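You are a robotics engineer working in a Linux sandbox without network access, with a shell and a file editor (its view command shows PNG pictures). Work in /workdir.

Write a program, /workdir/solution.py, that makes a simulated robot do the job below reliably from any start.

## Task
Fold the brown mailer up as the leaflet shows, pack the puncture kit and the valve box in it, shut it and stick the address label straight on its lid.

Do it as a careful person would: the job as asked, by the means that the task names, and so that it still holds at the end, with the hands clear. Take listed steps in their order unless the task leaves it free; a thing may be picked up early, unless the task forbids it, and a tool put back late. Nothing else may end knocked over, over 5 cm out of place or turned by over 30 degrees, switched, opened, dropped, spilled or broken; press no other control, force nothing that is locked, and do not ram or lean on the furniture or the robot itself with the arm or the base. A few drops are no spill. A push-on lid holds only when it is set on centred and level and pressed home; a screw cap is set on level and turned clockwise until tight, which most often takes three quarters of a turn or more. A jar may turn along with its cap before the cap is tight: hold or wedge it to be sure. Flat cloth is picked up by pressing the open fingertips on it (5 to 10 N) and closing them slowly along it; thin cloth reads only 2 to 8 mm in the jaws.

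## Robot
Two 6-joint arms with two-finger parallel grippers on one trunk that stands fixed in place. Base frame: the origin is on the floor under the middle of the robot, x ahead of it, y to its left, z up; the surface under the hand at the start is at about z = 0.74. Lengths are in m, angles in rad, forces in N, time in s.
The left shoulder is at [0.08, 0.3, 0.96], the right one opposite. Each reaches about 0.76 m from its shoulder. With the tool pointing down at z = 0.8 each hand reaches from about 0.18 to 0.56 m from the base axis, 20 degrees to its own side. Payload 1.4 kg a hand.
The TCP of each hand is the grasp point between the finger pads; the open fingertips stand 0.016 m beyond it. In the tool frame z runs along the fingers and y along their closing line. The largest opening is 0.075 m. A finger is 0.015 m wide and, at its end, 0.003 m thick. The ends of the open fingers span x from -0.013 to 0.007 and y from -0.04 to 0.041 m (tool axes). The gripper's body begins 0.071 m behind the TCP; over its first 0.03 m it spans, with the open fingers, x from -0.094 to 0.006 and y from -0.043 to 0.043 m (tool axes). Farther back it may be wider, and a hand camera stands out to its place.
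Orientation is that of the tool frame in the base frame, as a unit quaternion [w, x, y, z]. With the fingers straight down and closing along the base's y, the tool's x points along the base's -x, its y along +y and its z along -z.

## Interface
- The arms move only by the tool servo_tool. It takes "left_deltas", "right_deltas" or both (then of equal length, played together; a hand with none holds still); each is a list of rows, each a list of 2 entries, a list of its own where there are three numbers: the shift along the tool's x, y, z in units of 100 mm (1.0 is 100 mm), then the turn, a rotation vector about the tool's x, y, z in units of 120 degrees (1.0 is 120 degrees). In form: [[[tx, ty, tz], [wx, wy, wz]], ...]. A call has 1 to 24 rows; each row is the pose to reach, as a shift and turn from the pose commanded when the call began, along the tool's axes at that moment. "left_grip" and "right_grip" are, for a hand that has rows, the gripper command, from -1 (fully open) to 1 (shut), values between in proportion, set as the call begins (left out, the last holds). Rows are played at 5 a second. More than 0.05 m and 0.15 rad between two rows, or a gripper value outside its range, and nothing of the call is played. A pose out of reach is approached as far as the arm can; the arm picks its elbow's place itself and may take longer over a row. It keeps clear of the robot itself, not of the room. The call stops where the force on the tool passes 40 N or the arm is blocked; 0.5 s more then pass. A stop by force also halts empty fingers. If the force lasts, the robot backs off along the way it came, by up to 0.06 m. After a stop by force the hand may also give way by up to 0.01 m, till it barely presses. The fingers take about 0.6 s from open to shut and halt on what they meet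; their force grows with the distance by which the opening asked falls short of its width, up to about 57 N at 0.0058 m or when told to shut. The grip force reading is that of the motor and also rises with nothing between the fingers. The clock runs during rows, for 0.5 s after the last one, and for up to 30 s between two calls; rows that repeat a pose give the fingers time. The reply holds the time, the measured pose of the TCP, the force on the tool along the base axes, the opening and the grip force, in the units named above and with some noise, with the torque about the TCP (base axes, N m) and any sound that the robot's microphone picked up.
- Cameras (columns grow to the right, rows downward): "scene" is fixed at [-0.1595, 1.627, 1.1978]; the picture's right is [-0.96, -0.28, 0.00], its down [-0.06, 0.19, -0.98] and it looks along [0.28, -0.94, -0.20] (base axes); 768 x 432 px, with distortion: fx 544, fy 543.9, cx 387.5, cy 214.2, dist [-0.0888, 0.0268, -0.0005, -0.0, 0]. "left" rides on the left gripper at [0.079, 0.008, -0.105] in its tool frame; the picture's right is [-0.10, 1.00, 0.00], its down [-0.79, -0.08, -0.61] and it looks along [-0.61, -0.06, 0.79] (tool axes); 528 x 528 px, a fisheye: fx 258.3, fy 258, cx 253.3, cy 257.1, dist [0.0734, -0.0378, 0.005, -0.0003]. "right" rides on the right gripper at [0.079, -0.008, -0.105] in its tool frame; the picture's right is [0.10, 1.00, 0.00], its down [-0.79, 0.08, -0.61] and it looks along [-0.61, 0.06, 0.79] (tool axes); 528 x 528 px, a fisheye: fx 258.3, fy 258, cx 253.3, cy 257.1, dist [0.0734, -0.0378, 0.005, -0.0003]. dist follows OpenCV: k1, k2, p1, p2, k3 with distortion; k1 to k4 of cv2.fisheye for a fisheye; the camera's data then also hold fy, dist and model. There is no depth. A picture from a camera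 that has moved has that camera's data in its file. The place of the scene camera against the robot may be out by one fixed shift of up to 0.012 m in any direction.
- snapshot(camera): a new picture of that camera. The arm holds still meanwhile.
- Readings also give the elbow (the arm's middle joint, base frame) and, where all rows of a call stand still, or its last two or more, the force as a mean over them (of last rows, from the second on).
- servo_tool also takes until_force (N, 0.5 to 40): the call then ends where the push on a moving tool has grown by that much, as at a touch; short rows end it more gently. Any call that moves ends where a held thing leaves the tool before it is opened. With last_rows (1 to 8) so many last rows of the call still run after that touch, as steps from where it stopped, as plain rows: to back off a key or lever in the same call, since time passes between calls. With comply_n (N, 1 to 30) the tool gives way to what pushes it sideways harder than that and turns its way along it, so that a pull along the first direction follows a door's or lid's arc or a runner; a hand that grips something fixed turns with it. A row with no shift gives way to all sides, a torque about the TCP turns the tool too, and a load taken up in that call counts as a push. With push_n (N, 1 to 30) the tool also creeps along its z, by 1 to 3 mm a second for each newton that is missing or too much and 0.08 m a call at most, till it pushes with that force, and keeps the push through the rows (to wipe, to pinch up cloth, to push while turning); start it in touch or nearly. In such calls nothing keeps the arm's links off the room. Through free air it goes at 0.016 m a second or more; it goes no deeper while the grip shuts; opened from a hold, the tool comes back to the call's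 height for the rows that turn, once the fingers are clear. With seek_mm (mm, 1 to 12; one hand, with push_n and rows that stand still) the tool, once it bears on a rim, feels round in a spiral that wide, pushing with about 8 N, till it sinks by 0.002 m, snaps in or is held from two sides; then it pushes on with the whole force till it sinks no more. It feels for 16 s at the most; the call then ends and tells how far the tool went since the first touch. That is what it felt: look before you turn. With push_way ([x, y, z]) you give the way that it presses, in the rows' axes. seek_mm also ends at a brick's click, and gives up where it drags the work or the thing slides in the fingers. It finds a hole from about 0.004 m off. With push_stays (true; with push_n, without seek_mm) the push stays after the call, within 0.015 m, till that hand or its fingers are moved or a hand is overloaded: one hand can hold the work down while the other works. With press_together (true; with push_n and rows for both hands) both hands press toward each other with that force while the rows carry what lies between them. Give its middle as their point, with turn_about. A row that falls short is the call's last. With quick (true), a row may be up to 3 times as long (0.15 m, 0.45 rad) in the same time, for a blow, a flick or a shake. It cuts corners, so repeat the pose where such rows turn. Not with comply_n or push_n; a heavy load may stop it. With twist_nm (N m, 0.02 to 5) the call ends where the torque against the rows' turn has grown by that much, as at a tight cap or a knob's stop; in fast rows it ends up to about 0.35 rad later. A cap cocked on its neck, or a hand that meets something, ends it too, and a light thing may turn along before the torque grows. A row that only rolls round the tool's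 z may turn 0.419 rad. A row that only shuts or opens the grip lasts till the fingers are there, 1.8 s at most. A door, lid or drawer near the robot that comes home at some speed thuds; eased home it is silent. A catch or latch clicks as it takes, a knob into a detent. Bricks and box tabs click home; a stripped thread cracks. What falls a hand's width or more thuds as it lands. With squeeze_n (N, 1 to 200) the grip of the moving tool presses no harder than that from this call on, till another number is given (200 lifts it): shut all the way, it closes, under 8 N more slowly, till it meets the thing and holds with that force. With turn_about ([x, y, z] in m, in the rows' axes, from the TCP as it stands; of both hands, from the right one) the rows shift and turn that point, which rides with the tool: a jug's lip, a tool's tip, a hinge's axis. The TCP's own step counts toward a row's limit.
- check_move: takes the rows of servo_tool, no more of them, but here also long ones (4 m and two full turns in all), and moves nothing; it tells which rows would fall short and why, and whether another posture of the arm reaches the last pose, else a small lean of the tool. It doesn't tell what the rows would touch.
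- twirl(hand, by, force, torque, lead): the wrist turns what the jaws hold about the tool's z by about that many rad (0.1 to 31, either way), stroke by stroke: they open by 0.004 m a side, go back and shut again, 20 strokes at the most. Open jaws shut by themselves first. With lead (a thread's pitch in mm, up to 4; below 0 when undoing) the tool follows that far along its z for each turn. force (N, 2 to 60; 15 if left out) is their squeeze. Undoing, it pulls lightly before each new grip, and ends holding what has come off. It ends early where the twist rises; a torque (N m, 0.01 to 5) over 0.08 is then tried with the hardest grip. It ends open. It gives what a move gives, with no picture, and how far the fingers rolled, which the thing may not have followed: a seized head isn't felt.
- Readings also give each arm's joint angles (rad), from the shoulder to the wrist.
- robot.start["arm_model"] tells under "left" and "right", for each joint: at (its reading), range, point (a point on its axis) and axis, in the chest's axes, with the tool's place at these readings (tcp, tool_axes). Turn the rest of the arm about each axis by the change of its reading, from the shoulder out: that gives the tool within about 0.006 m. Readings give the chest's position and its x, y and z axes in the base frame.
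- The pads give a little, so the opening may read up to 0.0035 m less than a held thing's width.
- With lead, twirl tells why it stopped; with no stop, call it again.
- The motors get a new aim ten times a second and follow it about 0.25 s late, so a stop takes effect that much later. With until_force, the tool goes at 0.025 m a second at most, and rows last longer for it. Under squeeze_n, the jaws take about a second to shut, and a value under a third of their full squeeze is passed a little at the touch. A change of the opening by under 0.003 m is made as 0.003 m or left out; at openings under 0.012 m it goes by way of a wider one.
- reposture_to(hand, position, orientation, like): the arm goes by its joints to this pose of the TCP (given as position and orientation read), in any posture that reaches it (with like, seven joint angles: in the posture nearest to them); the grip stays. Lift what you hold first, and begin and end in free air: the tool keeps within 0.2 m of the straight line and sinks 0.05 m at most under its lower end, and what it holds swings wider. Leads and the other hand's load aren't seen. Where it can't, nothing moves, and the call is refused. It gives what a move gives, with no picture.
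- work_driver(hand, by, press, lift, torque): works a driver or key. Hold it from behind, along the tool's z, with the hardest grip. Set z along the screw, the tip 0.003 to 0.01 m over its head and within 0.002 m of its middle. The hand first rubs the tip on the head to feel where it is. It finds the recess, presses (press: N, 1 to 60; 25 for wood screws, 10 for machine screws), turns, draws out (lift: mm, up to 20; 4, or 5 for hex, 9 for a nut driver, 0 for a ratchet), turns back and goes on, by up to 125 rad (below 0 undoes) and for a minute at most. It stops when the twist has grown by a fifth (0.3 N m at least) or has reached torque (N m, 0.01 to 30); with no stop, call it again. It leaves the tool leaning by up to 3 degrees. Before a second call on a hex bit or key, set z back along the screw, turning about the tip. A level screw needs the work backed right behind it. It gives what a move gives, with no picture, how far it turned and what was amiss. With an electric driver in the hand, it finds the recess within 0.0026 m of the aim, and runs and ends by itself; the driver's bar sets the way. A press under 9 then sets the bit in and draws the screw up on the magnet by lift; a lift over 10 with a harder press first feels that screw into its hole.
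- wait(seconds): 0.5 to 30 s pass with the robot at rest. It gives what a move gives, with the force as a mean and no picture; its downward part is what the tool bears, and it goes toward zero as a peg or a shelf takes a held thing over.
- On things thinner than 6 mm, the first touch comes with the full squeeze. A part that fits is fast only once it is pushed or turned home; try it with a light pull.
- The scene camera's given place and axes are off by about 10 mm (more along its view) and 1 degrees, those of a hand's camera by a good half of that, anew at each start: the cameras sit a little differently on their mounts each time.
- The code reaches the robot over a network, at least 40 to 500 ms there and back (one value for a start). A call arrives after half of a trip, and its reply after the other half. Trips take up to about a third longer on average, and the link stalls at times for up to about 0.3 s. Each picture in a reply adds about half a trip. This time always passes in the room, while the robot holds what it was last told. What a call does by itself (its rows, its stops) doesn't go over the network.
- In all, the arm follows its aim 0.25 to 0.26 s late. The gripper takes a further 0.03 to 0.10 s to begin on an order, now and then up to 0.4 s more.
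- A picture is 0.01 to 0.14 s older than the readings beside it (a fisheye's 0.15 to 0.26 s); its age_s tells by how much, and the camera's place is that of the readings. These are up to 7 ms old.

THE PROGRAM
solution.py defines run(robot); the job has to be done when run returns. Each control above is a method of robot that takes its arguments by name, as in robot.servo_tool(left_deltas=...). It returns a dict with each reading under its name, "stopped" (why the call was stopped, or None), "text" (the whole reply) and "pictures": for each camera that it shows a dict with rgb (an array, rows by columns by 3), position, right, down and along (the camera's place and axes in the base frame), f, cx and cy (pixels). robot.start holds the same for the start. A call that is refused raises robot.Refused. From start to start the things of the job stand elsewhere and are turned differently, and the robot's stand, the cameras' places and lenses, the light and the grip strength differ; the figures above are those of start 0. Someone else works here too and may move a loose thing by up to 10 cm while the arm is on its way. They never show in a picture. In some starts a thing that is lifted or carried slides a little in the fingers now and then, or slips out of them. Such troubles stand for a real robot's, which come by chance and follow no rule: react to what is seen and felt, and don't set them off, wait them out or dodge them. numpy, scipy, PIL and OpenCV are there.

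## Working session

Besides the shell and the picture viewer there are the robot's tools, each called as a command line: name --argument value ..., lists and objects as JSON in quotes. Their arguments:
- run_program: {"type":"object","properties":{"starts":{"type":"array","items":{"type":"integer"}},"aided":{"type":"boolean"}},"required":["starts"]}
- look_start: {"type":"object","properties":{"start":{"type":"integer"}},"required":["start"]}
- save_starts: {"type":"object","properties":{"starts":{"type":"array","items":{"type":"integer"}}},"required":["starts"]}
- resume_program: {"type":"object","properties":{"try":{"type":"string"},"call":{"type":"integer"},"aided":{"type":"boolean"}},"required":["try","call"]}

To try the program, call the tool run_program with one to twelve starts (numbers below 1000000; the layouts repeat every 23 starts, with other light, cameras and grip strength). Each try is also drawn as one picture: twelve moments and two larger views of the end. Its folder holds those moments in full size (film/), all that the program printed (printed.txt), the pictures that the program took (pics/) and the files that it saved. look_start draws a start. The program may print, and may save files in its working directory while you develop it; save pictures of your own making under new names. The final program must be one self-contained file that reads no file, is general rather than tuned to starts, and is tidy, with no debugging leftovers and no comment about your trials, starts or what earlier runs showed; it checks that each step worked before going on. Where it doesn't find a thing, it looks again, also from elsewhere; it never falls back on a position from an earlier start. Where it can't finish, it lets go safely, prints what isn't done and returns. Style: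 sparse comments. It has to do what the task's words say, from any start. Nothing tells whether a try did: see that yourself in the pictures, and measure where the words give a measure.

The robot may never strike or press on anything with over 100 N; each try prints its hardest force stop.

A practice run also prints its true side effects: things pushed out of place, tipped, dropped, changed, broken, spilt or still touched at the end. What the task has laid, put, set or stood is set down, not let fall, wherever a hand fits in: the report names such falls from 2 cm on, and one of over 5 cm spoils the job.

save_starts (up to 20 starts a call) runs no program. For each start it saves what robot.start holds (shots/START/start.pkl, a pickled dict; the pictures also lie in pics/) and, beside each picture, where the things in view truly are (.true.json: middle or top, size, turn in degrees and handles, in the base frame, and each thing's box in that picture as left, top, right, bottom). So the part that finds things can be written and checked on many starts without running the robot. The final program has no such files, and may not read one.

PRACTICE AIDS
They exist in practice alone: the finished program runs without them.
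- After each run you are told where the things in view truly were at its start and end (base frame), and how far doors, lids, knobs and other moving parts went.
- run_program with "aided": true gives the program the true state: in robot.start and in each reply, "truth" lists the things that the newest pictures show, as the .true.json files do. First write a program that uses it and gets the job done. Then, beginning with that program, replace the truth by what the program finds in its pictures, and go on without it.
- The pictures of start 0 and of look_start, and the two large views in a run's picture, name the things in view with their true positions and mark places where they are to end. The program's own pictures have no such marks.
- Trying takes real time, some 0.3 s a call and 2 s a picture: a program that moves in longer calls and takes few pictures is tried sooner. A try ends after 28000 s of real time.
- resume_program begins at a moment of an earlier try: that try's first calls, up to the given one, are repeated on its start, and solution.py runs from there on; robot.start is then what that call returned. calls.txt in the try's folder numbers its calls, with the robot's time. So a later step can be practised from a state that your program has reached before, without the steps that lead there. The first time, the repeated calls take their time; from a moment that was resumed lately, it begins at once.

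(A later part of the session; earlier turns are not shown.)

run_program --starts '[44,66,67,89,68,74,79,80,82,83,86,87]'

```text
start 44: the program ran to its end; ended at 2040 s after 783 calls; force stops 1, the hardest at 40 N; side effects: none; picture: runs/093_start44/film.png
truly, at the start (base frame, m): brown mailer middle [0.447, 0.001, 0.741], turned -80.0 degrees; puncture kit middle [0.411, 0.361, 0.748], turned -64.0 degrees; brown mailer inside top [0.451, 0.002, 0.743], turned -80.0 degrees; valve box middle [0.555, 0.275, 0.748], turned 130.0 degrees; address label middle [0.585, -0.26, 0.815], turned -58.0 degrees; brown mailer left inner wall middle [0.416, 0.17, 0.741], turned to 0.0 degrees (shut 90.0, open 0.0); brown mailer left wall top middle [0.421, 0.141, 0.741], turned to 0.0 degrees (shut 90.0, open 0.0); brown mailer left front ear middle [0.341, 0.091, 0.741], turned to -0.0 degrees (shut 90.0, open 0.0); brown mailer left outer wall middle [0.427, 0.11, 0.741], turned to 0.0 degrees (shut 90.0, open 0.0); brown mailer left back ear middle [0.514, 0.122, 0.741], turned to 0.0 degrees (shut 90.0, open 0.0); brown mailer front wall middle [0.36, -0.015, 0.741], turned to 0.0 degrees (shut 90.0, open 0.0); brown mailer left lid wing middle [0.606, 0.124, 0.741], turned to 0.0 degrees (shut 90.0, open 0.0); brown mailer back wall middle [0.535, 0.017, 0.741], turned to -0.0 degrees (shut 90.0, open 0.0); label feeder middle [0.607, -0.246, 0.777], turned -58.0 degrees; brown mailer right inner wall middle [0.478, -0.168, 0.741], turned to 0.0 degrees (shut 90.0, open 0.0); brown mailer right front ear middle [0.38, -0.12, 0.741], turned to -0.0 degrees (shut 90.0, open 0.0)
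truly, at the end (base frame, m): brown mailer inside top [0.443, 0.046, 0.743], turned -74.0 degrees; address label middle [0.443, 0.027, 0.796], turned -74.0 degrees; brown mailer left wall top middle [0.417, 0.122, 0.797], turned to 83.1 degrees (shut 90.0, open 0.0); brown mailer left outer wall middle [0.416, 0.126, 0.769], turned to 89.5 degrees (shut 90.0, open 0.0); brown mailer left inner wall middle [0.418, 0.119, 0.77], turned to 96.1 degrees (shut 90.0, open 0.0); brown mailer left lid wing middle [0.42, 0.112, 0.774], turned to 96.5 degrees (shut 90.0, open 0.0); brown mailer lid middle [0.44, 0.045, 0.794], turned to 91.5 degrees (shut 90.0, open 0.0); brown mailer front wall middle [0.38, 0.028, 0.769], turned to 89.4 degrees (shut 90.0, open 0.0); brown mailer tuck flap middle [0.383, 0.029, 0.768], turned to 88.0 degrees (shut 90.0, open 0.0); brown mailer right wall top middle [0.461, -0.032, 0.797], turned to 82.9 degrees (shut 90.0, open 0.0); label feeder middle [0.607, -0.246, 0.777], turned -58.0 degrees; brown mailer right outer wall middle [0.462, -0.035, 0.769], turned to 89.5 degrees (shut 90.0, open 0.0); brown mailer right inner wall middle [0.46, -0.028, 0.77], turned to 96.3 degrees (shut 90.0, open 0.0); brown mailer back wall middle [0.498, 0.062, 0.769], turned to 90.8 degrees (shut 90.0, open 0.0); brown mailer right lid wing middle [0.458, -0.023, 0.774], turned to 92.1 degrees (shut 90.0, open 0.0)
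truly, parts that move: brown mailer left inner wall turns from 90 (shut) to 0 (open) degrees: 0 at the start, 0 to 108.4 on the way, 96.1 at the end; brown mailer left wall top turns from 90 (shut) to 0 (open) degrees: 0 at the start, 0 to 99.4 on the way, 83.1 at the end; brown mailer left front ear turns from 90 (shut) to 0 (open) degrees: -0 at the start, -7 to 153.7 on the way, 89.5 at the end; brown mailer left outer wall turns from 90 (shut) to 0 (open) degrees: 0 at the start, 0 to 90.5 on the way, 89.5 at the end; brown mailer left back ear turns from 90 (shut) to 0 (open) degrees: 0 at the start, -64.6 to 145.7 on the way, 89.5 at the end; brown mailer front wall turns from 90 (shut) to 0 (open) degrees: 0 at the start, 0 to 138 on the way, 89.4 at the end; brown mailer left lid wing turns from 90 (shut) to 0 (open) degrees: 0 at the start, 0 to 162.9 on the way, 96.5 at the end; brown mailer back wall turns from 90 (shut) to 0 (open) degrees: -0 at the start, -0 to 158.1 on the way, 90.8 at the end
trying again: snag stopped in row 4 (right hand): the force on the tool passed its limit at 40 N (the readings are from after the stop); the commanded pose is now the measured one
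trying again: moved valve box

start 66: the program ran to its end; ended at 1923 s after 806 calls; force stops 0; side effects: none; picture: runs/093_start66/film.png
truly, at the start (base frame, m): brown mailer middle [0.548, 0.118, 0.741], turned 150.0 degrees; puncture kit middle [0.422, 0.439, 0.748], turned -80.0 degrees; brown mailer inside top [0.546, 0.115, 0.743], turned 150.0 degrees; valve box middle [0.656, 0.286, 0.748], turned 169.0 degrees; address label middle [0.414, -0.233, 0.815], turned -104.0 degrees; brown mailer right inner wall middle [0.399, 0.204, 0.741], turned to 0.0 degrees (shut 90.0, open 0.0); brown mailer right wall top middle [0.425, 0.189, 0.741], turned to 0.0 degrees (shut 90.0, open 0.0); brown mailer right outer wall middle [0.452, 0.174, 0.741], turned to 0.0 degrees (shut 90.0, open 0.0); brown mailer right back ear middle [0.411, 0.096, 0.741], turned to 0.0 degrees (shut 90.0, open 0.0); brown mailer right front ear middle [0.499, 0.248, 0.741], turned to -0.0 degrees (shut 90.0, open 0.0); brown mailer right lid wing middle [0.379, 0.01, 0.741], turned to 0.0 degrees (shut 90.0, open 0.0); brown mailer tuck flap middle [0.418, -0.107, 0.741], turned to -0.0 degrees (shut 90.0, open 0.0); brown mailer lid middle [0.46, -0.035, 0.741], turned to -0.0 degrees (shut 90.0, open 0.0); brown mailer back wall middle [0.503, 0.041, 0.741], turned to -0.0 degrees (shut 90.0, open 0.0); label feeder middle [0.439, -0.24, 0.777], turned -104.0 degrees; brown mailer front wall middle [0.592, 0.195, 0.741], turned to 0.0 degrees (shut 90.0, open 0.0)
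truly, at the end (base frame, m): brown mailer inside top [0.436, 0.042, 0.743], turned -119.0 degrees; address label middle [0.425, 0.026, 0.796], turned -119.0 degrees; label feeder middle [0.439, -0.24, 0.777], turned -104.0 degrees; brown mailer left front ear middle [0.442, 0.13, 0.768], turned to 89.5 degrees (shut 90.0, open 0.0); brown mailer left wall top middle [0.472, 0.113, 0.797], turned to 84.1 degrees (shut 90.0, open 0.0); brown mailer front wall middle [0.379, 0.074, 0.769], turned to 89.4 degrees (shut 90.0, open 0.0); brown mailer tuck flap middle [0.382, 0.072, 0.768], turned to 88.0 degrees (shut 90.0, open 0.0); brown mailer left outer wall middle [0.474, 0.116, 0.769], turned to 89.5 degrees (shut 90.0, open 0.0); brown mailer left lid wing middle [0.467, 0.104, 0.774], turned to 97.5 degrees (shut 90.0, open 0.0); brown mailer left inner wall middle [0.47, 0.11, 0.77], turned to 95.1 degrees (shut 90.0, open 0.0); brown mailer right wall top middle [0.394, -0.027, 0.796], turned to 92.6 degrees (shut 90.0, open 0.0); brown mailer lid middle [0.434, 0.043, 0.794], turned to 91.5 degrees (shut 90.0, open 0.0); brown mailer right outer wall middle [0.392, -0.029, 0.769], turned to 89.5 degrees (shut 90.0, open 0.0); brown mailer right inner wall middle [0.396, -0.023, 0.769], turned to 86.7 degrees (shut 90.0, open 0.0); brown mailer right lid wing middle [0.398, -0.019, 0.774], turned to 92.1 degrees (shut 90.0, open 0.0); brown mailer right front ear middle [0.364, -0.01, 0.768], turned to 89.5 degrees (shut 90.0, open 0.0)
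truly, parts that move: brown mailer right inner wall turns from 90 (shut) to 0 (open) degrees: 0 at the start, 0 to 110.4 on the way, 86.7 at the end; brown mailer right wall top turns from 90 (shut) to 0 (open) degrees: 0 at the start, 0 to 97.5 on the way, 92.6 at the end; brown mailer right outer wall turns from 90 (shut) to 0 (open) degrees: 0 at the start, 0 to 90.5 on the way, 89.5 at the end; brown mailer right back ear turns from 90 (shut) to 0 (open) degrees: 0 at the start, -31.2 to 150.7 on the way, 89.5 at the end; brown mailer right front ear turns from 90 (shut) to 0 (open) degrees: -0 at the start, -5.7 to 152.9 on the way, 89.5 at the end; brown mailer right lid wing turns from 90 (shut) to 0 (open) degrees: 0 at the start, 0 to 154.8 on the way, 92.1 at the end; brown mailer tuck flap turns from 90 (shut) to 0 (open) degrees: -0 at the start, -4.2 to 133.6 on the way, 88 at the end; brown mailer lid turns from 90 (shut) to 0 (open) degrees: -0 at the start, -1.4 to 91.5 on the way, 91.5 at the end

start 67: the program ran to its end; ended at 2148 s after 822 calls; force stops 0; side effects: none; picture: runs/093_start67/film.png
truly, at the start (base frame, m): brown mailer middle [0.447, 0.001, 0.741], turned -80.0 degrees; puncture kit middle [0.411, 0.361, 0.748], turned -64.0 degrees; brown mailer inside top [0.451, 0.002, 0.743], turned -80.0 degrees; valve box middle [0.555, 0.275, 0.748], turned 130.0 degrees; address label middle [0.585, -0.26, 0.815], turned -58.0 degrees; brown mailer left front ear middle [0.341, 0.091, 0.741], turned to -0.0 degrees (shut 90.0, open 0.0); brown mailer left inner wall middle [0.416, 0.17, 0.741], turned to 0.0 degrees (shut 90.0, open 0.0); brown mailer left wall top middle [0.421, 0.141, 0.741],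 turned to 0.0 degrees (shut 90.0, open 0.0); brown mailer left outer wall middle [0.427, 0.11, 0.741], turned to 0.0 degrees (shut 90.0, open 0.0); brown mailer front wall middle [0.36, -0.015, 0.741], turned to 0.0 degrees (shut 90.0, open 0.0); brown mailer right front ear middle [0.38, -0.12, 0.741], turned to -0.0 degrees (shut 90.0, open 0.0); brown mailer right outer wall middle [0.467, -0.108, 0.741], turned to 0.0 degrees (shut 90.0, open 0.0); brown mailer left back ear middle [0.514, 0.122, 0.741], turned to 0.0 degrees (shut 90.0, open 0.0); brown mailer right wall top middle [0.473, -0.138, 0.741], turned to 0.0 degrees (shut 90.0, open 0.0); brown mailer right inner wall middle [0.478, -0.168, 0.741], turned to 0.0 degrees (shut 90.0, open 0.0); brown mailer back wall middle [0.535, 0.017, 0.741], turned to -0.0 degrees (shut 90.0, open 0.0)
truly, at the end (base frame, m): brown mailer middle [0.42, 0.045, 0.741], turned -74.0 degrees; brown mailer inside top [0.424, 0.046, 0.743], turned -74.0 degrees; address label middle [0.419, 0.025, 0.796], turned -73.0 degrees; brown mailer left wall top middle [0.398, 0.122, 0.797], turned to 85.2 degrees (shut 90.0, open 0.0); brown mailer left front ear middle [0.364, 0.112, 0.768], turned to 89.5 degrees (shut 90.0, open 0.0); brown mailer left outer wall middle [0.397, 0.125, 0.769], turned to 89.5 degrees (shut 90.0, open 0.0); brown mailer left inner wall middle [0.399, 0.118, 0.77], turned to 94.0 degrees (shut 90.0, open 0.0); brown mailer left lid wing middle [0.4, 0.112, 0.774], turned to 96.2 degrees (shut 90.0, open 0.0); brown mailer lid middle [0.42, 0.045, 0.794], turned to 91.1 degrees (shut 90.0, open 0.0); brown mailer front wall middle [0.36, 0.028, 0.769], turned to 89.4 degrees (shut 90.0, open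 0.0); brown mailer tuck flap middle [0.363, 0.028, 0.768], turned to 88.4 degrees (shut 90.0, open 0.0); brown mailer right wall top middle [0.442, -0.033, 0.797], turned to 84.3 degrees (shut 90.0, open 0.0); label feeder middle [0.607, -0.246, 0.777], turned -58.0 degrees; brown mailer right outer wall middle [0.443, -0.036, 0.769], turned to 89.5 degrees (shut 90.0, open 0.0); brown mailer right inner wall middle [0.441, -0.029, 0.77], turned to 94.9 degrees (shut 90.0, open 0.0); brown mailer back wall middle [0.478, 0.061, 0.769], turned to 91.1 degrees (shut 90.0, open 0.0)
truly, parts that move: brown mailer left front ear turns from 90 (shut) to 0 (open) degrees: -0 at the start, -9.6 to 153.5 on the way, 89.5 at the end; brown mailer left inner wall turns from 90 (shut) to 0 (open) degrees: 0 at the start, 0 to 107.4 on the way, 94 at the end; brown mailer left wall top turns from 90 (shut) to 0 (open) degrees: 0 at the start, 0 to 99.4 on the way, 85.2 at the end; brown mailer left outer wall turns from 90 (shut) to 0 (open) degrees: 0 at the start, -1.4 to 90.5 on the way, 89.5 at the end; brown mailer front wall turns from 90 (shut) to 0 (open) degrees: 0 at the start, 0 to 139.3 on the way, 89.4 at the end; brown mailer right front ear turns from 90 (shut) to 0 (open) degrees: -0 at the start, -9.6 to 156.4 on the way, 89.5 at the end; brown mailer right outer wall turns from 90 (shut) to 0 (open) degrees: 0 at the start, 0 to 90.5 on the way, 89.5 at the end; brown mailer left back ear turns from 90 (shut) to 0 (open) degrees: 0 at the start, -76.5 to 150.9 on the way, 89.5 at the end
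trying again: moved valve box

start 89: the program ran to its end; ended at 2206 s after 871 calls; force stops 0; side effects: none; picture: runs/093_start89/film.png
truly, at the start (base frame, m): brown mailer middle [0.548, 0.118, 0.741], turned 150.0 degrees; puncture kit middle [0.422, 0.439, 0.748], turned -80.0 degrees; brown mailer inside top [0.546, 0.115, 0.743], turned 150.0 degrees; valve box middle [0.656, 0.286, 0.748], turned 169.0 degrees; address label middle [0.414, -0.233, 0.815], turned -104.0 degrees; brown mailer right inner wall middle [0.399, 0.204, 0.741], turned to 0.0 degrees (shut 90.0, open 0.0); brown mailer right wall top middle [0.425, 0.189, 0.741], turned to 0.0 degrees (shut 90.0, open 0.0); brown mailer right lid wing middle [0.379, 0.01, 0.741], turned to 0.0 degrees (shut 90.0, open 0.0); brown mailer right outer wall middle [0.452, 0.174, 0.741], turned to 0.0 degrees (shut 90.0, open 0.0); brown mailer right front ear middle [0.499, 0.248, 0.741], turned to -0.0 degrees (shut 90.0, open 0.0); brown mailer right back ear middle [0.411, 0.096, 0.741], turned to 0.0 degrees (shut 90.0, open 0.0); brown mailer tuck flap middle [0.418, -0.107, 0.741], turned to -0.0 degrees (shut 90.0, open 0.0); brown mailer lid middle [0.46, -0.035, 0.741], turned to -0.0 degrees (shut 90.0, open 0.0); brown mailer back wall middle [0.503, 0.041, 0.741], turned to -0.0 degrees (shut 90.0, open 0.0); brown mailer front wall middle [0.592, 0.195, 0.741], turned to 0.0 degrees (shut 90.0, open 0.0); label feeder middle [0.439, -0.24, 0.777], turned -104.0 degrees
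truly, at the end (base frame, m): brown mailer middle [0.429, 0.044, 0.741], turned -120.0 degrees; brown mailer inside top [0.432, 0.042, 0.743], turned -120.0 degrees; address label middle [0.423, 0.029, 0.796], turned -120.0 degrees; label feeder middle [0.439, -0.24, 0.777], turned -104.0 degrees; brown mailer left front ear middle [0.439, 0.131, 0.768], turned to 89.5 degrees (shut 90.0, open 0.0); brown mailer left wall top middle [0.469, 0.114, 0.796], turned to 92.7 degrees (shut 90.0, open 0.0); brown mailer front wall middle [0.376, 0.075, 0.769], turned to 89.4 degrees (shut 90.0, open 0.0); brown mailer tuck flap middle [0.378, 0.074, 0.768], turned to 88.0 degrees (shut 90.0, open 0.0); brown mailer left outer wall middle [0.471, 0.117, 0.769], turned to 89.5 degrees (shut 90.0, open 0.0); brown mailer left lid wing middle [0.463, 0.104, 0.774], turned to 99.4 degrees (shut 90.0, open 0.0); brown mailer left inner wall middle [0.467, 0.11, 0.769], turned to 86.6 degrees (shut 90.0, open 0.0); brown mailer right wall top middle [0.389, -0.025, 0.796], turned to 92.6 degrees (shut 90.0, open 0.0); brown mailer lid middle [0.43, 0.044, 0.794], turned to 91.5 degrees (shut 90.0, open 0.0); brown mailer right outer wall middle [0.387, -0.028, 0.769], turned to 89.5 degrees (shut 90.0, open 0.0); brown mailer right inner wall middle [0.391, -0.022, 0.769], turned to 86.7 degrees (shut 90.0, open 0.0); brown mailer right lid wing middle [0.394, -0.017, 0.774], turned to 93.7 degrees (shut 90.0, open 0.0)
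truly, parts that move: brown mailer right inner wall turns from 90 (shut) to 0 (open) degrees: 0 at the start, 0 to 109.9 on the way, 86.7 at the end; brown mailer right wall top turns from 90 (shut) to 0 (open) degrees: 0 at the start, 0 to 98.5 on the way, 92.6 at the end; brown mailer right lid wing turns from 90 (shut) to 0 (open) degrees: 0 at the start, 0 to 157.2 on the way, 93.7 at the end; brown mailer right outer wall turns from 90 (shut) to 0 (open) degrees: 0 at the start, 0 to 90.5 on the way, 89.5 at the end; brown mailer right front ear turns from 90 (shut) to 0 (open) degrees: -0 at the start, -6 to 151 on the way, 89.5 at the end; brown mailer right back ear turns from 90 (shut) to 0 (open) degrees: 0 at the start, -35.6 to 152.2 on the way, 89.5 at the end; brown mailer tuck flap turns from 90 (shut) to 0 (open) degrees: -0 at the start, -4.4 to 117.1 on the way, 88 at the end; brown mailer lid turns from 90 (shut) to 0 (open) degrees: -0 at the start, -2.6 to 91.5 on the way, 91.5 at the end

start 68: the program ran to its end; ended at 1959 s after 813 calls; force stops 0; side effects: none; picture: runs/093_start68/film.png
truly, at the start (base frame, m): brown mailer middle [0.524, 0.159, 0.741], turned 47.0 degrees; puncture kit middle [0.437, 0.483, 0.748], turned 143.0 degrees; brown mailer inside top [0.521, 0.162, 0.743], turned 47.0 degrees; valve box middle [0.552, 0.429, 0.748], turned -120.0 degrees; address label middle [0.387, -0.27, 0.815], turned -89.0 degrees; brown mailer left inner wall middle [0.406, 0.034, 0.741], turned to 0.0 degrees (shut 90.0, open 0.0); brown mailer left wall top middle [0.427, 0.056, 0.741], turned to 0.0 degrees (shut 90.0, open 0.0); brown mailer left lid wing middle [0.331, 0.214, 0.741], turned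 to 0.0 degrees (shut 90.0, open 0.0); brown mailer left back ear middle [0.387, 0.141, 0.741], turned to 0.0 degrees (shut 90.0, open 0.0); brown mailer tuck flap middle [0.335, 0.338, 0.741], turned to -0.0 degrees (shut 90.0, open 0.0); brown mailer left outer wall middle [0.448, 0.078, 0.741], turned to 0.0 degrees (shut 90.0, open 0.0); brown mailer lid middle [0.396, 0.28, 0.741], turned to -0.0 degrees (shut 90.0, open 0.0); brown mailer back wall middle [0.459, 0.22, 0.741], turned to -0.0 degrees (shut 90.0, open 0.0); brown mailer left front ear middle [0.514, 0.021, 0.741], turned to -0.0 degrees (shut 90.0, open 0.0); brown mailer right lid wing middle [0.458, 0.349, 0.741], turned to 0.0 degrees (shut 90.0, open 0.0); label feeder middle [0.413, -0.27, 0.777], turned -89.0 degrees
truly, at the end (base frame, m): brown mailer middle [0.389, 0.028, 0.741], turned -98.0 degrees; brown mailer inside top [0.393, 0.027, 0.743], turned -98.0 degrees; address label middle [0.388, 0.009, 0.796], turned -99.0 degrees; label feeder middle [0.413, -0.27, 0.777], turned -89.0 degrees; brown mailer left wall top middle [0.401, 0.107, 0.797], turned to 89.5 degrees (shut 90.0, open 0.0); brown mailer left front ear middle [0.367, 0.112, 0.768], turned to 89.5 degrees (shut 90.0, open 0.0); brown mailer left outer wall middle [0.401, 0.111, 0.769], turned to 89.5 degrees (shut 90.0, open 0.0); brown mailer left inner wall middle [0.4, 0.104, 0.77], turned to 89.7 degrees (shut 90.0, open 0.0); brown mailer left lid wing middle [0.399, 0.097, 0.774], turned to 96.7 degrees (shut 90.0, open 0.0); brown mailer right wall top middle [0.378, -0.051, 0.796], turned to 92.5 degrees (shut 90.0, open 0.0); brown mailer right front ear middle [0.344, -0.046, 0.768], turned to 89.5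 degrees (shut 90.0, open 0.0); brown mailer right outer wall middle [0.378, -0.055, 0.769], turned to 89.5 degrees (shut 90.0, open 0.0); brown mailer right inner wall middle [0.379, -0.048, 0.769], turned to 86.7 degrees (shut 90.0, open 0.0); brown mailer right lid wing middle [0.379, -0.043, 0.774], turned to 90.4 degrees (shut 90.0, open 0.0); brown mailer front wall middle [0.328, 0.037, 0.769], turned to 89.4 degrees (shut 90.0, open 0.0); brown mailer tuck flap middle [0.331, 0.036, 0.768], turned to 88.4 degrees (shut 90.0, open 0.0)
truly, parts that move: brown mailer left inner wall turns from 90 (shut) to 0 (open) degrees: 0 at the start, 0 to 107.5 on the way, 89.7 at the end; brown mailer left wall top turns from 90 (shut) to 0 (open) degrees: 0 at the start, 0 to 99.4 on the way, 89.5 at the end; brown mailer left lid wing turns from 90 (shut) to 0 (open) degrees: 0 at the start, 0 to 163.8 on the way, 96.7 at the end; brown mailer left back ear turns from 90 (shut) to 0 (open) degrees: 0 at the start, -31.4 to 151.1 on the way, 89.5 at the end; brown mailer tuck flap turns from 90 (shut) to 0 (open) degrees: -0 at the start, -4.6 to 138.4 on the way, 88.4 at the end; brown mailer left outer wall turns from 90 (shut) to 0 (open) degrees: 0 at the start, -0.1 to 90.5 on the way, 89.5 at the end; brown mailer lid turns from 90 (shut) to 0 (open) degrees: -0 at the start, -2.7 to 91.5 on the way, 91.2 at the end; brown mailer back wall turns from 90 (shut) to 0 (open) degrees: -0 at the start, -0 to 148.9 on the way, 91 at the end
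trying again: snag stopped in row 9 (left hand): the held thing left the tool; the commanded pose is now the measured one

start 74: the program ran to its end; ended at 2146 s after 891 calls; force stops 0; side effects: none; picture: runs/093_start74/film.png
truly, at the start (base frame, m): brown mailer middle [0.301, 0.09, 0.741], turned -167.0 degrees; puncture kit middle [0.268, 0.28, 0.748], turned 99.0 degrees; brown mailer inside top [0.302, 0.086, 0.743], turned -167.0 degrees; valve box middle [0.468, 0.365, 0.748], turned 43.0 degrees; address label middle [0.409, -0.286, 0.815], turned -63.0 degrees; brown mailer left front ear middle [0.385, 0.2, 0.741], turned to -0.0 degrees (shut 90.0, open 0.0); brown mailer front wall middle [0.281, 0.177, 0.741], turned to 0.0 degrees (shut 90.0, open 0.0); brown mailer right lid wing middle [0.252, -0.104, 0.741], turned to 0.0 degrees (shut 90.0, open 0.0); brown mailer right back ear middle [0.217, -0.019, 0.741], turned to 0.0 degrees (shut 90.0, open 0.0); brown mailer back wall middle [0.321, 0.004, 0.741], turned to -0.0 degrees (shut 90.0, open 0.0); brown mailer lid middle [0.341, -0.081, 0.741], turned to -0.0 degrees (shut 90.0, open 0.0); brown mailer right outer wall middle [0.193, 0.065, 0.741], turned to 0.0 degrees (shut 90.0, open 0.0); brown mailer tuck flap middle [0.36, -0.163, 0.741], turned to -0.0 degrees (shut 90.0, open 0.0); brown mailer right wall top middle [0.163, 0.058, 0.741], turned to -0.0 degrees (shut 90.0, open 0.0); brown mailer left lid wing middle [0.431, -0.062, 0.741], turned to 0.0 degrees (shut 90.0, open 0.0); brown mailer right inner wall middle [0.133, 0.051, 0.741], turned to -0.0 degrees (shut 90.0, open 0.0)
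truly, at the end (base frame, m): brown mailer middle [0.39, 0.038, 0.741], turned -77.0 degrees; address label middle [0.4, 0.021, 0.796], turned -77.0 degrees; label feeder middle [0.432, -0.274, 0.777], turned -63.0 degrees; brown mailer left wall top middle [0.373, 0.116, 0.797], turned to 89.9 degrees (shut 90.0, open 0.0); brown mailer left outer wall middle [0.372, 0.119, 0.769], turned to 89.5 degrees (shut 90.0, open 0.0); brown mailer left inner wall middle [0.373, 0.112, 0.769], turned to 89.4 degrees (shut 90.0, open 0.0); brown mailer left lid wing middle [0.375, 0.105, 0.774], turned to 99.4 degrees (shut 90.0, open 0.0); brown mailer lid middle [0.391, 0.038, 0.794], turned to 91.3 degrees (shut 90.0, open 0.0); brown mailer right wall top middle [0.408, -0.041, 0.796], turned to 92.5 degrees (shut 90.0, open 0.0); brown mailer front wall middle [0.33, 0.024, 0.769], turned to 89.4 degrees (shut 90.0, open 0.0); brown mailer right outer wall middle [0.408, -0.044, 0.769], turned to 89.5 degrees (shut 90.0, open 0.0); brown mailer back wall middle [0.45, 0.051, 0.769], turned to 90.9 degrees (shut 90.0, open 0.0); brown mailer right inner wall middle [0.407, -0.037, 0.769], turned to 86.7 degrees (shut 90.0, open 0.0); brown mailer right lid wing middle [0.405, -0.031, 0.774], turned to 94.2 degrees (shut 90.0, open 0.0); mailer leaflet middle [0.671, -0.291, 0.873], turned -88.0 degrees
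truly, parts that move: brown mailer left front ear turns from 90 (shut) to 0 (open) degrees: -0 at the start, -8.4 to 155.8 on the way, 89.5 at the end; brown mailer front wall turns from 90 (shut) to 0 (open) degrees: 0 at the start, 0 to 138.6 on the way, 89.4 at the end; brown mailer right lid wing turns from 90 (shut) to 0 (open) degrees: 0 at the start, 0 to 158.3 on the way, 94.2 at the end; brown mailer right back ear turns from 90 (shut) to 0 (open) degrees: 0 at the start, -44.9 to 143.5 on the way, 89.5 at the end; brown mailer back wall turns from 90 (shut) to 0 (open) degrees: -0 at the start, -0 to 152.3 on the way, 90.9 at the end; brown mailer lid turns from 90 (shut) to 0 (open) degrees: -0 at the start, -3.7 to 91.5 on the way, 91.3 at the end; brown mailer right outer wall turns from 90 (shut) to 0 (open) degrees: 0 at the start, 0 to 90.5 on the way, 89.5 at the end; brown mailer tuck flap turns from 90 (shut) to 0 (open) degrees: -0 at the start, -4 to 117.1 on the way, 88.2 at the end
trying again: moved puncture kit
trying again: moved puncture kit

start 79: the program ran to its end; ended at 2217 s after 840 calls; force stops 0; side effects: none; picture: runs/093_start79/film.png
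truly, at the start (base frame, m): brown mailer middle [0.295, -0.01, 0.741], turned -76.0 degrees; puncture kit middle [0.27, 0.328, 0.748], turned -108.0 degrees; brown mailer inside top [0.299, -0.009, 0.743], turned -76.0 degrees; valve box middle [0.44, 0.347, 0.748], turned 3.0 degrees; address label middle [0.356, -0.334, 0.815], turned -101.0 degrees; brown mailer right outer wall middle [0.321, -0.118, 0.741], turned to 0.0 degrees (shut 90.0, open 0.0); brown mailer right wall top middle [0.329, -0.148, 0.741], turned to 0.0 degrees (shut 90.0, open 0.0); brown mailer right back ear middle [0.406, -0.093, 0.741], turned to 0.0 degrees (shut 90.0, open 0.0); brown mailer right inner wall middle [0.336, -0.177, 0.741], turned to 0.0 degrees (shut 90.0, open 0.0); brown mailer left inner wall middle [0.254, 0.157, 0.741], turned to 0.0 degrees (shut 90.0, open 0.0); brown mailer right front ear middle [0.235, -0.135, 0.741], turned to -0.0 degrees (shut 90.0, open 0.0); brown mailer back wall middle [0.381, 0.011, 0.741], turned to -0.0 degrees (shut 90.0, open 0.0); brown mailer left wall top middle [0.261, 0.127, 0.741], turned to 0.0 degrees (shut 90.0, open 0.0); brown mailer left back ear middle [0.354, 0.115, 0.741], turned to 0.0 degrees (shut 90.0, open 0.0); brown mailer front wall middle [0.209, -0.031, 0.741], turned to 0.0 degrees (shut 90.0, open 0.0); brown mailer left outer wall middle [0.268, 0.098, 0.741], turned to 0.0 degrees (shut 90.0, open 0.0)
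truly, at the end (base frame, m): brown mailer middle [0.374, 0.021, 0.741], turned -99.0 degrees; brown mailer inside top [0.378, 0.02, 0.743], turned -99.0 degrees; address label middle [0.373, 0.002, 0.796], turned -99.0 degrees; label feeder middle [0.382, -0.339, 0.777], turned -101.0 degrees; brown mailer left wall top middle [0.386, 0.1, 0.797], turned to 82.7 degrees (shut 90.0, open 0.0); brown mailer left front ear middle [0.352, 0.105, 0.768], turned to 89.5 degrees (shut 90.0, open 0.0); brown mailer left outer wall middle [0.386, 0.103, 0.769], turned to 89.5 degrees (shut 90.0, open 0.0); brown mailer left inner wall middle [0.385, 0.096, 0.77], turned to 96.5 degrees (shut 90.0, open 0.0); brown mailer left lid wing middle [0.384, 0.088, 0.774], turned to 102.0 degrees (shut 90.0, open 0.0); brown mailer right wall top middle [0.362, -0.059, 0.796], turned to 92.6 degrees (shut 90.0, open 0.0); brown mailer right outer wall middle [0.362, -0.062, 0.769], turned to 89.5 degrees (shut 90.0, open 0.0); brown mailer right inner wall middle [0.363, -0.055, 0.769], turned to 86.7 degrees (shut 90.0, open 0.0); brown mailer right lid wing middle [0.363, -0.051, 0.774], turned to 89.8 degrees (shut 90.0, open 0.0); brown mailer front wall middle [0.313, 0.03, 0.769], turned to 89.5 degrees (shut 90.0, open 0.0); brown mailer tuck flap middle [0.316, 0.029, 0.768], turned to 88.3 degrees (shut 90.0, open 0.0); brown mailer lid middle [0.375, 0.02, 0.794], turned to 91.2 degrees (shut 90.0, open 0.0)
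truly, parts that move: brown mailer right outer wall turns from 90 (shut) to 0 (open) degrees: 0 at the start, 0 to 90.5 on the way, 89.5 at the end; brown mailer right wall top turns from 90 (shut) to 0 (open) degrees: 0 at the start, -1.1 to 98.4 on the way, 92.6 at the end; brown mailer right back ear turns from 90 (shut) to 0 (open) degrees: 0 at the start, -69.1 to 149.2 on the way, 89.5 at the end; brown mailer right inner wall turns from 90 (shut) to 0 (open) degrees: 0 at the start, -0.9 to 110.1 on the way, 86.7 at the end; brown mailer left inner wall turns from 90 (shut) to 0 (open) degrees: 0 at the start, 0 to 106.1 on the way, 96.5 at the end; brown mailer right front ear turns from 90 (shut) to 0 (open) degrees: -0 at the start, -5.5 to 159.8 on the way, 89.5 at the end; brown mailer back wall turns from 90 (shut) to 0 (open) degrees: -0 at the start, -0 to 159.4 on the way, 91 at the end; brown mailer left wall top turns from 90 (shut) to 0 (open) degrees: 0 at the start, 0 to 98.7 on the way, 82.7 at the end

start 80: the program ran to its end; ended at 2029 s after 791 calls; force stops 0; side effects: none; picture: runs/093_start80/film.png
truly, at the start (base frame, m): brown mailer middle [0.424, 0.072, 0.741], turned -54.0 degrees; puncture kit middle [0.521, 0.362, 0.748], turned -148.0 degrees; brown mailer inside top [0.427, 0.074, 0.743], turned -54.0 degrees; valve box middle [0.385, 0.418, 0.748], turned -23.0 degrees; address label middle [0.335, -0.277, 0.815], turned -100.0 degrees; brown mailer left inner wall middle [0.323, 0.211, 0.741], turned to 0.0 degrees (shut 90.0, open 0.0); brown mailer front wall middle [0.352, 0.02, 0.741], turned to 0.0 degrees (shut 90.0, open 0.0); brown mailer left wall top middle [0.341, 0.186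, 0.741], turned to 0.0 degrees (shut 90.0, open 0.0); brown mailer right front ear middle [0.416, -0.067, 0.741], turned to -0.0 degrees (shut 90.0, open 0.0); brown mailer left outer wall middle [0.359, 0.161, 0.741], turned to 0.0 degrees (shut 90.0, open 0.0); brown mailer left back ear middle [0.432, 0.21, 0.741], turned to 0.0 degrees (shut 90.0, open 0.0); brown mailer left front ear middle [0.29, 0.107, 0.741], turned to -0.0 degrees (shut 90.0, open 0.0); brown mailer left lid wing middle [0.514, 0.251, 0.741], turned to 0.0 degrees (shut 90.0, open 0.0); label feeder middle [0.361, -0.282, 0.777], turned -100.0 degrees; brown mailer right outer wall middle [0.489, -0.018, 0.741], turned to 0.0 degrees (shut 90.0, open 0.0); brown mailer right wall top middle [0.507, -0.043, 0.741], turned to 0.0 degrees (shut 90.0, open 0.0)
truly, at the end (base frame, m): brown mailer middle [0.395, 0.024, 0.741], turned -120.0 degrees; address label middle [0.386, 0.01, 0.797], turned -120.0 degrees; label feeder middle [0.361, -0.282, 0.777], turned -100.0 degrees; brown mailer left front ear middle [0.406, 0.111, 0.768], turned to 89.5 degrees (shut 90.0, open 0.0); brown mailer left wall top middle [0.436, 0.094, 0.797], turned to 86.3 degrees (shut 90.0, open 0.0); brown mailer left outer wall middle [0.437, 0.097, 0.769], turned to 89.5 degrees (shut 90.0, open 0.0); brown mailer front wall middle [0.342, 0.055, 0.769], turned to 89.4 degrees (shut 90.0, open 0.0); brown mailer left lid wing middle [0.43, 0.085, 0.776], turned to 96.2 degrees (shut 90.0, open 0.0); brown mailer tuck flap middle [0.345, 0.054, 0.771], turned to 89.4 degrees (shut 90.0, open 0.0); brown mailer left inner wall middle [0.434, 0.091, 0.77], turned to 93.0 degrees (shut 90.0, open 0.0); brown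 mailer right wall top middle [0.355, -0.045, 0.796], turned to 92.6 degrees (shut 90.0, open 0.0); brown mailer right outer wall middle [0.353, -0.048, 0.769], turned to 89.5 degrees (shut 90.0, open 0.0); brown mailer right inner wall middle [0.357, -0.042, 0.769], turned to 86.7 degrees (shut 90.0, open 0.0); brown mailer right lid wing middle [0.36, -0.036, 0.776], turned to 96.4 degrees (shut 90.0, open 0.0); brown mailer lid middle [0.396, 0.024, 0.796], turned to 90.1 degrees (shut 90.0, open 0.0); brown mailer back wall middle [0.448, -0.006, 0.769], turned to 90.8 degrees (shut 90.0, open 0.0)
truly, parts that move: brown mailer left inner wall turns from 90 (shut) to 0 (open) degrees: 0 at the start, 0 to 107.7 on the way, 93 at the end; brown mailer front wall turns from 90 (shut) to 0 (open) degrees: 0 at the start, 0 to 140 on the way, 89.4 at the end; brown mailer left wall top turns from 90 (shut) to 0 (open) degrees: 0 at the start, 0 to 99.4 on the way, 86.3 at the end; brown mailer right front ear turns from 90 (shut) to 0 (open) degrees: -0 at the start, -11.3 to 154 on the way, 89.5 at the end; brown mailer left outer wall turns from 90 (shut) to 0 (open) degrees: 0 at the start, 0 to 90.5 on the way, 89.5 at the end; brown mailer left back ear turns from 90 (shut) to 0 (open) degrees: 0 at the start, -73 to 149.2 on the way, 89.5 at the end; brown mailer left front ear turns from 90 (shut) to 0 (open) degrees: -0 at the start, -11.3 to 156.5 on the way, 89.5 at the end; brown mailer left lid wing turns from 90 (shut) to 0 (open) degrees: 0 at the start, 0 to 161.6 on the way, 96.2 at the end
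trying again: moved valve box

start 82: the program ran to its end; ended at 2095 s after 803 calls; force stops 0; side effects: none; picture: runs/093_start82/film.png
truly, at the start (base frame, m): brown mailer middle [0.39, -0.017, 0.741], turned -42.0 degrees; puncture kit middle [0.247, 0.293, 0.748], turned 168.0 degrees; brown mailer inside top [0.393, -0.014, 0.743], turned -42.0 degrees; valve box middle [0.396, 0.38, 0.748], turned 95.0 degrees; address label middle [0.316, -0.325, 0.815], turned -114.0 degrees; brown mailer front wall middle [0.331, -0.083, 0.741], turned to 0.0 degrees (shut 90.0, open 0.0); brown mailer left front ear middle [0.252, -0.012, 0.741], turned to -0.0 degrees (shut 90.0, open 0.0); brown mailer right front ear middle [0.412, -0.154, 0.741], turned to -0.0 degrees (shut 90.0, open 0.0); brown mailer left outer wall middle [0.307, 0.057, 0.741], turned to 0.0 degrees (shut 90.0, open 0.0); brown mailer right outer wall middle [0.473, -0.091, 0.741], turned to 0.0 degrees (shut 90.0, open 0.0); brown mailer left wall top middle [0.284, 0.077, 0.741], turned to 0.0 degrees (shut 90.0, open 0.0); brown mailer right wall top middle [0.496, -0.111, 0.741], turned to 0.0 degrees (shut 90.0, open 0.0); brown mailer back wall middle [0.449, 0.05, 0.741], turned to -0.0 degrees (shut 90.0, open 0.0); brown mailer left inner wall middle [0.261, 0.097, 0.741], turned to 0.0 degrees (shut 90.0, open 0.0); brown mailer right inner wall middle [0.519, -0.131, 0.741], turned to 0.0 degrees (shut 90.0, open 0.0); brown mailer left back ear middle [0.368, 0.12, 0.741], turned to 0.0 degrees (shut 90.0, open 0.0)
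truly, at the end (base frame, m): brown mailer inside top [0.372, 0.054, 0.743], turned -91.0 degrees; address label middle [0.37, 0.035, 0.796], turned -92.0 degrees; label feeder middle [0.34, -0.335, 0.777], turned -114.0 degrees; brown mailer left wall top middle [0.369, 0.134, 0.797], turned to 85.6 degrees (shut 90.0, open 0.0); brown mailer left front ear middle [0.335, 0.135, 0.768], turned to 89.5 degrees (shut 90.0, open 0.0); brown mailer left outer wall middle [0.369, 0.137, 0.769], turned to 89.5 degrees (shut 90.0, open 0.0); brown mailer left inner wall middle [0.369, 0.13, 0.77], turned to 93.6 degrees (shut 90.0, open 0.0); brown mailer left lid wing middle [0.369, 0.124, 0.774], turned to 96.4 degrees (shut 90.0, open 0.0); brown mailer lid middle [0.368, 0.054, 0.794], turned to 91.1 degrees (shut 90.0, open 0.0); brown mailer front wall middle [0.306, 0.055, 0.769], turned to 89.4 degrees (shut 90.0, open 0.0); brown mailer tuck flap middle [0.309, 0.055, 0.768], turned to 88.4 degrees (shut 90.0, open 0.0); brown mailer right wall top middle [0.366, -0.026, 0.796], turned to 92.5 degrees (shut 90.0, open 0.0); brown mailer back wall middle [0.429, 0.053, 0.769], turned to 91.1 degrees (shut 90.0, open 0.0); brown mailer right outer wall middle [0.366, -0.03, 0.769], turned to 89.5 degrees (shut 90.0, open 0.0); brown mailer right inner wall middle [0.366, -0.023, 0.769], turned to 86.7 degrees (shut 90.0, open 0.0); brown mailer right lid wing middle [0.366, -0.018, 0.774], turned to 90.8 degrees (shut 90.0, open 0.0)
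truly, parts that move: brown mailer front wall turns from 90 (shut) to 0 (open) degrees: 0 at the start, 0 to 138 on the way, 89.4 at the end; brown mailer left front ear turns from 90 (shut) to 0 (open) degrees: -0 at the start, -6.9 to 153.1 on the way, 89.5 at the end; brown mailer right front ear turns from 90 (shut) to 0 (open) degrees: -0 at the start, -6.9 to 156.2 on the way, 89.5 at the end; brown mailer left outer wall turns from 90 (shut) to 0 (open) degrees: 0 at the start, 0 to 90.5 on the way, 89.5 at the end; brown mailer right outer wall turns from 90 (shut) to 0 (open) degrees: 0 at the start, 0 to 90.5 on the way, 89.5 at the end; brown mailer left wall top turns from 90 (shut) to 0 (open) degrees: 0 at the start, 0 to 99.4 on the way, 85.6 at the end; brown mailer right wall top turns from 90 (shut) to 0 (open) degrees: 0 at the start, 0 to 98.8 on the way, 92.5 at the end; brown mailer back wall turns from 90 (shut) to 0 (open) degrees: -0 at the start, -0 to 152 on the way, 91.1 at the end
trying again: moved puncture kit

start 83: the program ran to its end; ended at 2076 s after 889 calls; force stops 2, the hardest at 40 N; side effects: none; picture: runs/093_start83/film.png
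truly, at the start (base frame, m): brown mailer middle [0.361, 0.111, 0.741], turned -132.0 degrees; puncture kit middle [0.262, 0.457, 0.748], turned -169.0 degrees; brown mailer inside top [0.364, 0.109, 0.743], turned -132.0 degrees; valve box middle [0.319, 0.336, 0.748], turned 156.0 degrees; address label middle [0.37, -0.273, 0.815], turned -68.0 degrees; brown mailer right wall top middle [0.267, 0.005, 0.741], turned to 0.0 degrees (shut 90.0, open 0.0); brown mailer right inner wall middle [0.246, -0.017, 0.741], turned to 0.0 degrees (shut 90.0, open 0.0); brown mailer right outer wall middle [0.287, 0.029, 0.741], turned to 0.0 degrees (shut 90.0, open 0.0); brown mailer right back ear middle [0.355, -0.027, 0.741], turned to 0.0 degrees (shut 90.0, open 0.0); brown mailer right front ear middle [0.224, 0.09, 0.741], turned to -0.0 degrees (shut 90.0, open 0.0); brown mailer back wall middle [0.428, 0.052, 0.741], turned to -0.0 degrees (shut 90.0, open 0.0); brown mailer right lid wing middle [0.433, -0.076, 0.741], turned to 0.0 degrees (shut 90.0, open 0.0); brown mailer front wall middle [0.295, 0.17, 0.741], turned to 0.0 degrees (shut 90.0, open 0.0); brown mailer left front ear middle [0.367, 0.25, 0.741], turned to -0.0 degrees (shut 90.0, open 0.0); brown mailer lid middle [0.493, -0.006, 0.741], turned to -0.0 degrees (shut 90.0, open 0.0); brown mailer left outer wall middle [0.435, 0.194, 0.741], turned to 0.0 degrees (shut 90.0, open 0.0)
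truly, at the end (base frame, m): address label middle [0.385, 0.023, 0.796], turned -74.0 degrees; label feeder middle [0.394, -0.263, 0.777], turned -68.0 degrees; brown mailer left wall top middle [0.354, 0.116, 0.797], turned to 88.9 degrees (shut 90.0, open 0.0); brown mailer left outer wall middle [0.353, 0.119, 0.769], turned to 89.5 degrees (shut 90.0, open 0.0); brown mailer left inner wall middle [0.355, 0.112, 0.77], turned to 90.4 degrees (shut 90.0, open 0.0); brown mailer left lid wing middle [0.357, 0.106, 0.774], turned to 96.2 degrees (shut 90.0, open 0.0); brown mailer lid middle [0.377, 0.039, 0.794], turned to 91.2 degrees (shut 90.0, open 0.0); brown mailer right wall top middle [0.399, -0.038, 0.796], turned to 92.7 degrees (shut 90.0, open 0.0); brown mailer right outer wall middle [0.4, -0.041, 0.769], turned to 89.5 degrees (shut 90.0, open 0.0); brown mailer front wall middle [0.317, 0.022, 0.769], turned to 89.4 degrees (shut 90.0, open 0.0); brown mailer tuck flap middle [0.32, 0.023, 0.768], turned to 88.3 degrees (shut 90.0, open 0.0); brown mailer right inner wall middle [0.398, -0.034, 0.769], turned to 86.6 degrees (shut 90.0, open 0.0); brown mailer right lid wing middle [0.396, -0.029, 0.774], turned to 92.2 degrees (shut 90.0, open 0.0); brown mailer back wall middle [0.435, 0.056, 0.769], turned to 91.0 degrees (shut 90.0, open 0.0); mailer leaflet middle [0.691, -0.268, 0.873], turned -91.0 degrees
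truly, parts that move: brown mailer right wall top turns from 90 (shut) to 0 (open) degrees: 0 at the start, -0.1 to 99 on the way, 92.7 at the end; brown mailer right inner wall turns from 90 (shut) to 0 (open) degrees: 0 at the start, 0 to 106.7 on the way, 86.6 at the end; brown mailer right outer wall turns from 90 (shut) to 0 (open) degrees: 0 at the start, 0 to 90.5 on the way, 89.5 at the end; brown mailer right back ear turns from 90 (shut) to 0 (open) degrees: 0 at the start, -61.8 to 153.1 on the way, 89.5 at the end; brown mailer right front ear turns from 90 (shut) to 0 (open) degrees: -0 at the start, -12.2 to 160.4 on the way, 89.5 at the end; brown mailer back wall turns from 90 (shut) to 0 (open) degrees: -0 at the start, -0 to 157.1 on the way, 91 at the end; brown mailer right lid wing turns from 90 (shut) to 0 (open) degrees: 0 at the start, 0 to 155.8 on the way, 92.2 at the end; brown mailer front wall turns from 90 (shut) to 0 (open) degrees: 0 at the start, 0 to 140.5 on the way, 89.4 at the end
trying again: snag stopped in row 4 (left hand): the force on the tool passed its limit at 40 N (the readings are from after the stop); the commanded pose is now the measured one
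trying again: snag stopped in row 3 (left hand): the force on the tool passed its limit at 40 N (the readings are from after the stop); the commanded pose is now the measured one

start 86: the program ran to its end; ended at 2221 s after 900 calls; force stops 0; side effects: none; picture: runs/093_start86/film.png
truly, at the start (base frame, m): brown mailer middle [0.366, 0.132, 0.741], turned 158.0 degrees; puncture kit middle [0.24, 0.413, 0.748], turned -143.0 degrees; brown mailer inside top [0.364, 0.128, 0.743], turned 158.0 degrees; valve box middle [0.381, 0.346, 0.748], turned 74.0 degrees; address label middle [0.271, -0.234, 0.815], turned -117.0 degrees; brown mailer lid middle [0.3, -0.032, 0.741], turned to -0.0 degrees (shut 90.0, open 0.0); brown mailer back wall middle [0.333, 0.049, 0.741], turned to -0.0 degrees (shut 90.0, open 0.0); brown mailer right lid wing middle [0.214, 0.001, 0.741], turned to 0.0 degrees (shut 90.0, open 0.0); brown mailer right back ear middle [0.234, 0.09, 0.741], turned to 0.0 degrees (shut 90.0, open 0.0); brown mailer tuck flap middle [0.269, -0.109, 0.741], turned to -0.0 degrees (shut 90.0, open 0.0); brown mailer left lid wing middle [0.385, -0.067, 0.741], turned to 0.0 degrees (shut 90.0, open 0.0); brown mailer right outer wall middle [0.262, 0.173, 0.741], turned to 0.0 degrees (shut 90.0, open 0.0); brown mailer right front ear middle [0.298, 0.253, 0.741], turned to -0.0 degrees (shut 90.0, open 0.0); brown mailer left back ear middle [0.433, 0.011, 0.741], turned to 0.0 degrees (shut 90.0, open 0.0); brown mailer right wall top middle [0.234, 0.185, 0.741], turned to 0.0 degrees (shut 90.0, open 0.0); brown mailer right inner wall middle [0.206, 0.196, 0.741], turned to 0.0 degrees (shut 90.0, open 0.0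)
truly, at the end (base frame, m): brown mailer middle [0.378, -0.004, 0.741], turned -75.0 degrees; brown mailer inside top [0.381, -0.003, 0.743], turned -75.0 degrees; address label middle [0.382, -0.024, 0.796], turned -76.0 degrees; label feeder middle [0.294, -0.246, 0.777], turned -117.0 degrees; brown mailer left wall top middle [0.357, 0.074, 0.797], turned to 89.7 degrees (shut 90.0, open 0.0); brown mailer right wall top middle [0.398, -0.082, 0.796], turned to 92.5 degrees (shut 90.0, open 0.0); brown mailer left outer wall middle [0.357, 0.077, 0.769], turned to 89.5 degrees (shut 90.0, open 0.0); brown mailer left inner wall middle [0.358, 0.07, 0.77], turned to 89.6 degrees (shut 90.0, open 0.0); brown mailer right outer wall middle [0.399, -0.085, 0.769], turned to 89.5 degrees (shut 90.0, open 0.0); brown mailer left back ear middle [0.39, 0.082, 0.767], turned to 89.5 degrees (shut 90.0, open 0.0); brown mailer left lid wing middle [0.359, 0.064, 0.774], turned to 94.5 degrees (shut 90.0, open 0.0); brown mailer right lid wing middle [0.395, -0.073, 0.774], turned to 90.9 degrees (shut 90.0, open 0.0); brown mailer right inner wall middle [0.397, -0.078, 0.769], turned to 86.7 degrees (shut 90.0, open 0.0); brown mailer front wall middle [0.318, -0.02, 0.769], turned to 89.2 degrees (shut 90.0, open 0.0); mailer leaflet middle [0.633, -0.268, 0.873], turned -108.0 degrees; brown mailer lid middle [0.378, -0.004, 0.794], turned to 91.0 degrees (shut 90.0, open 0.0)
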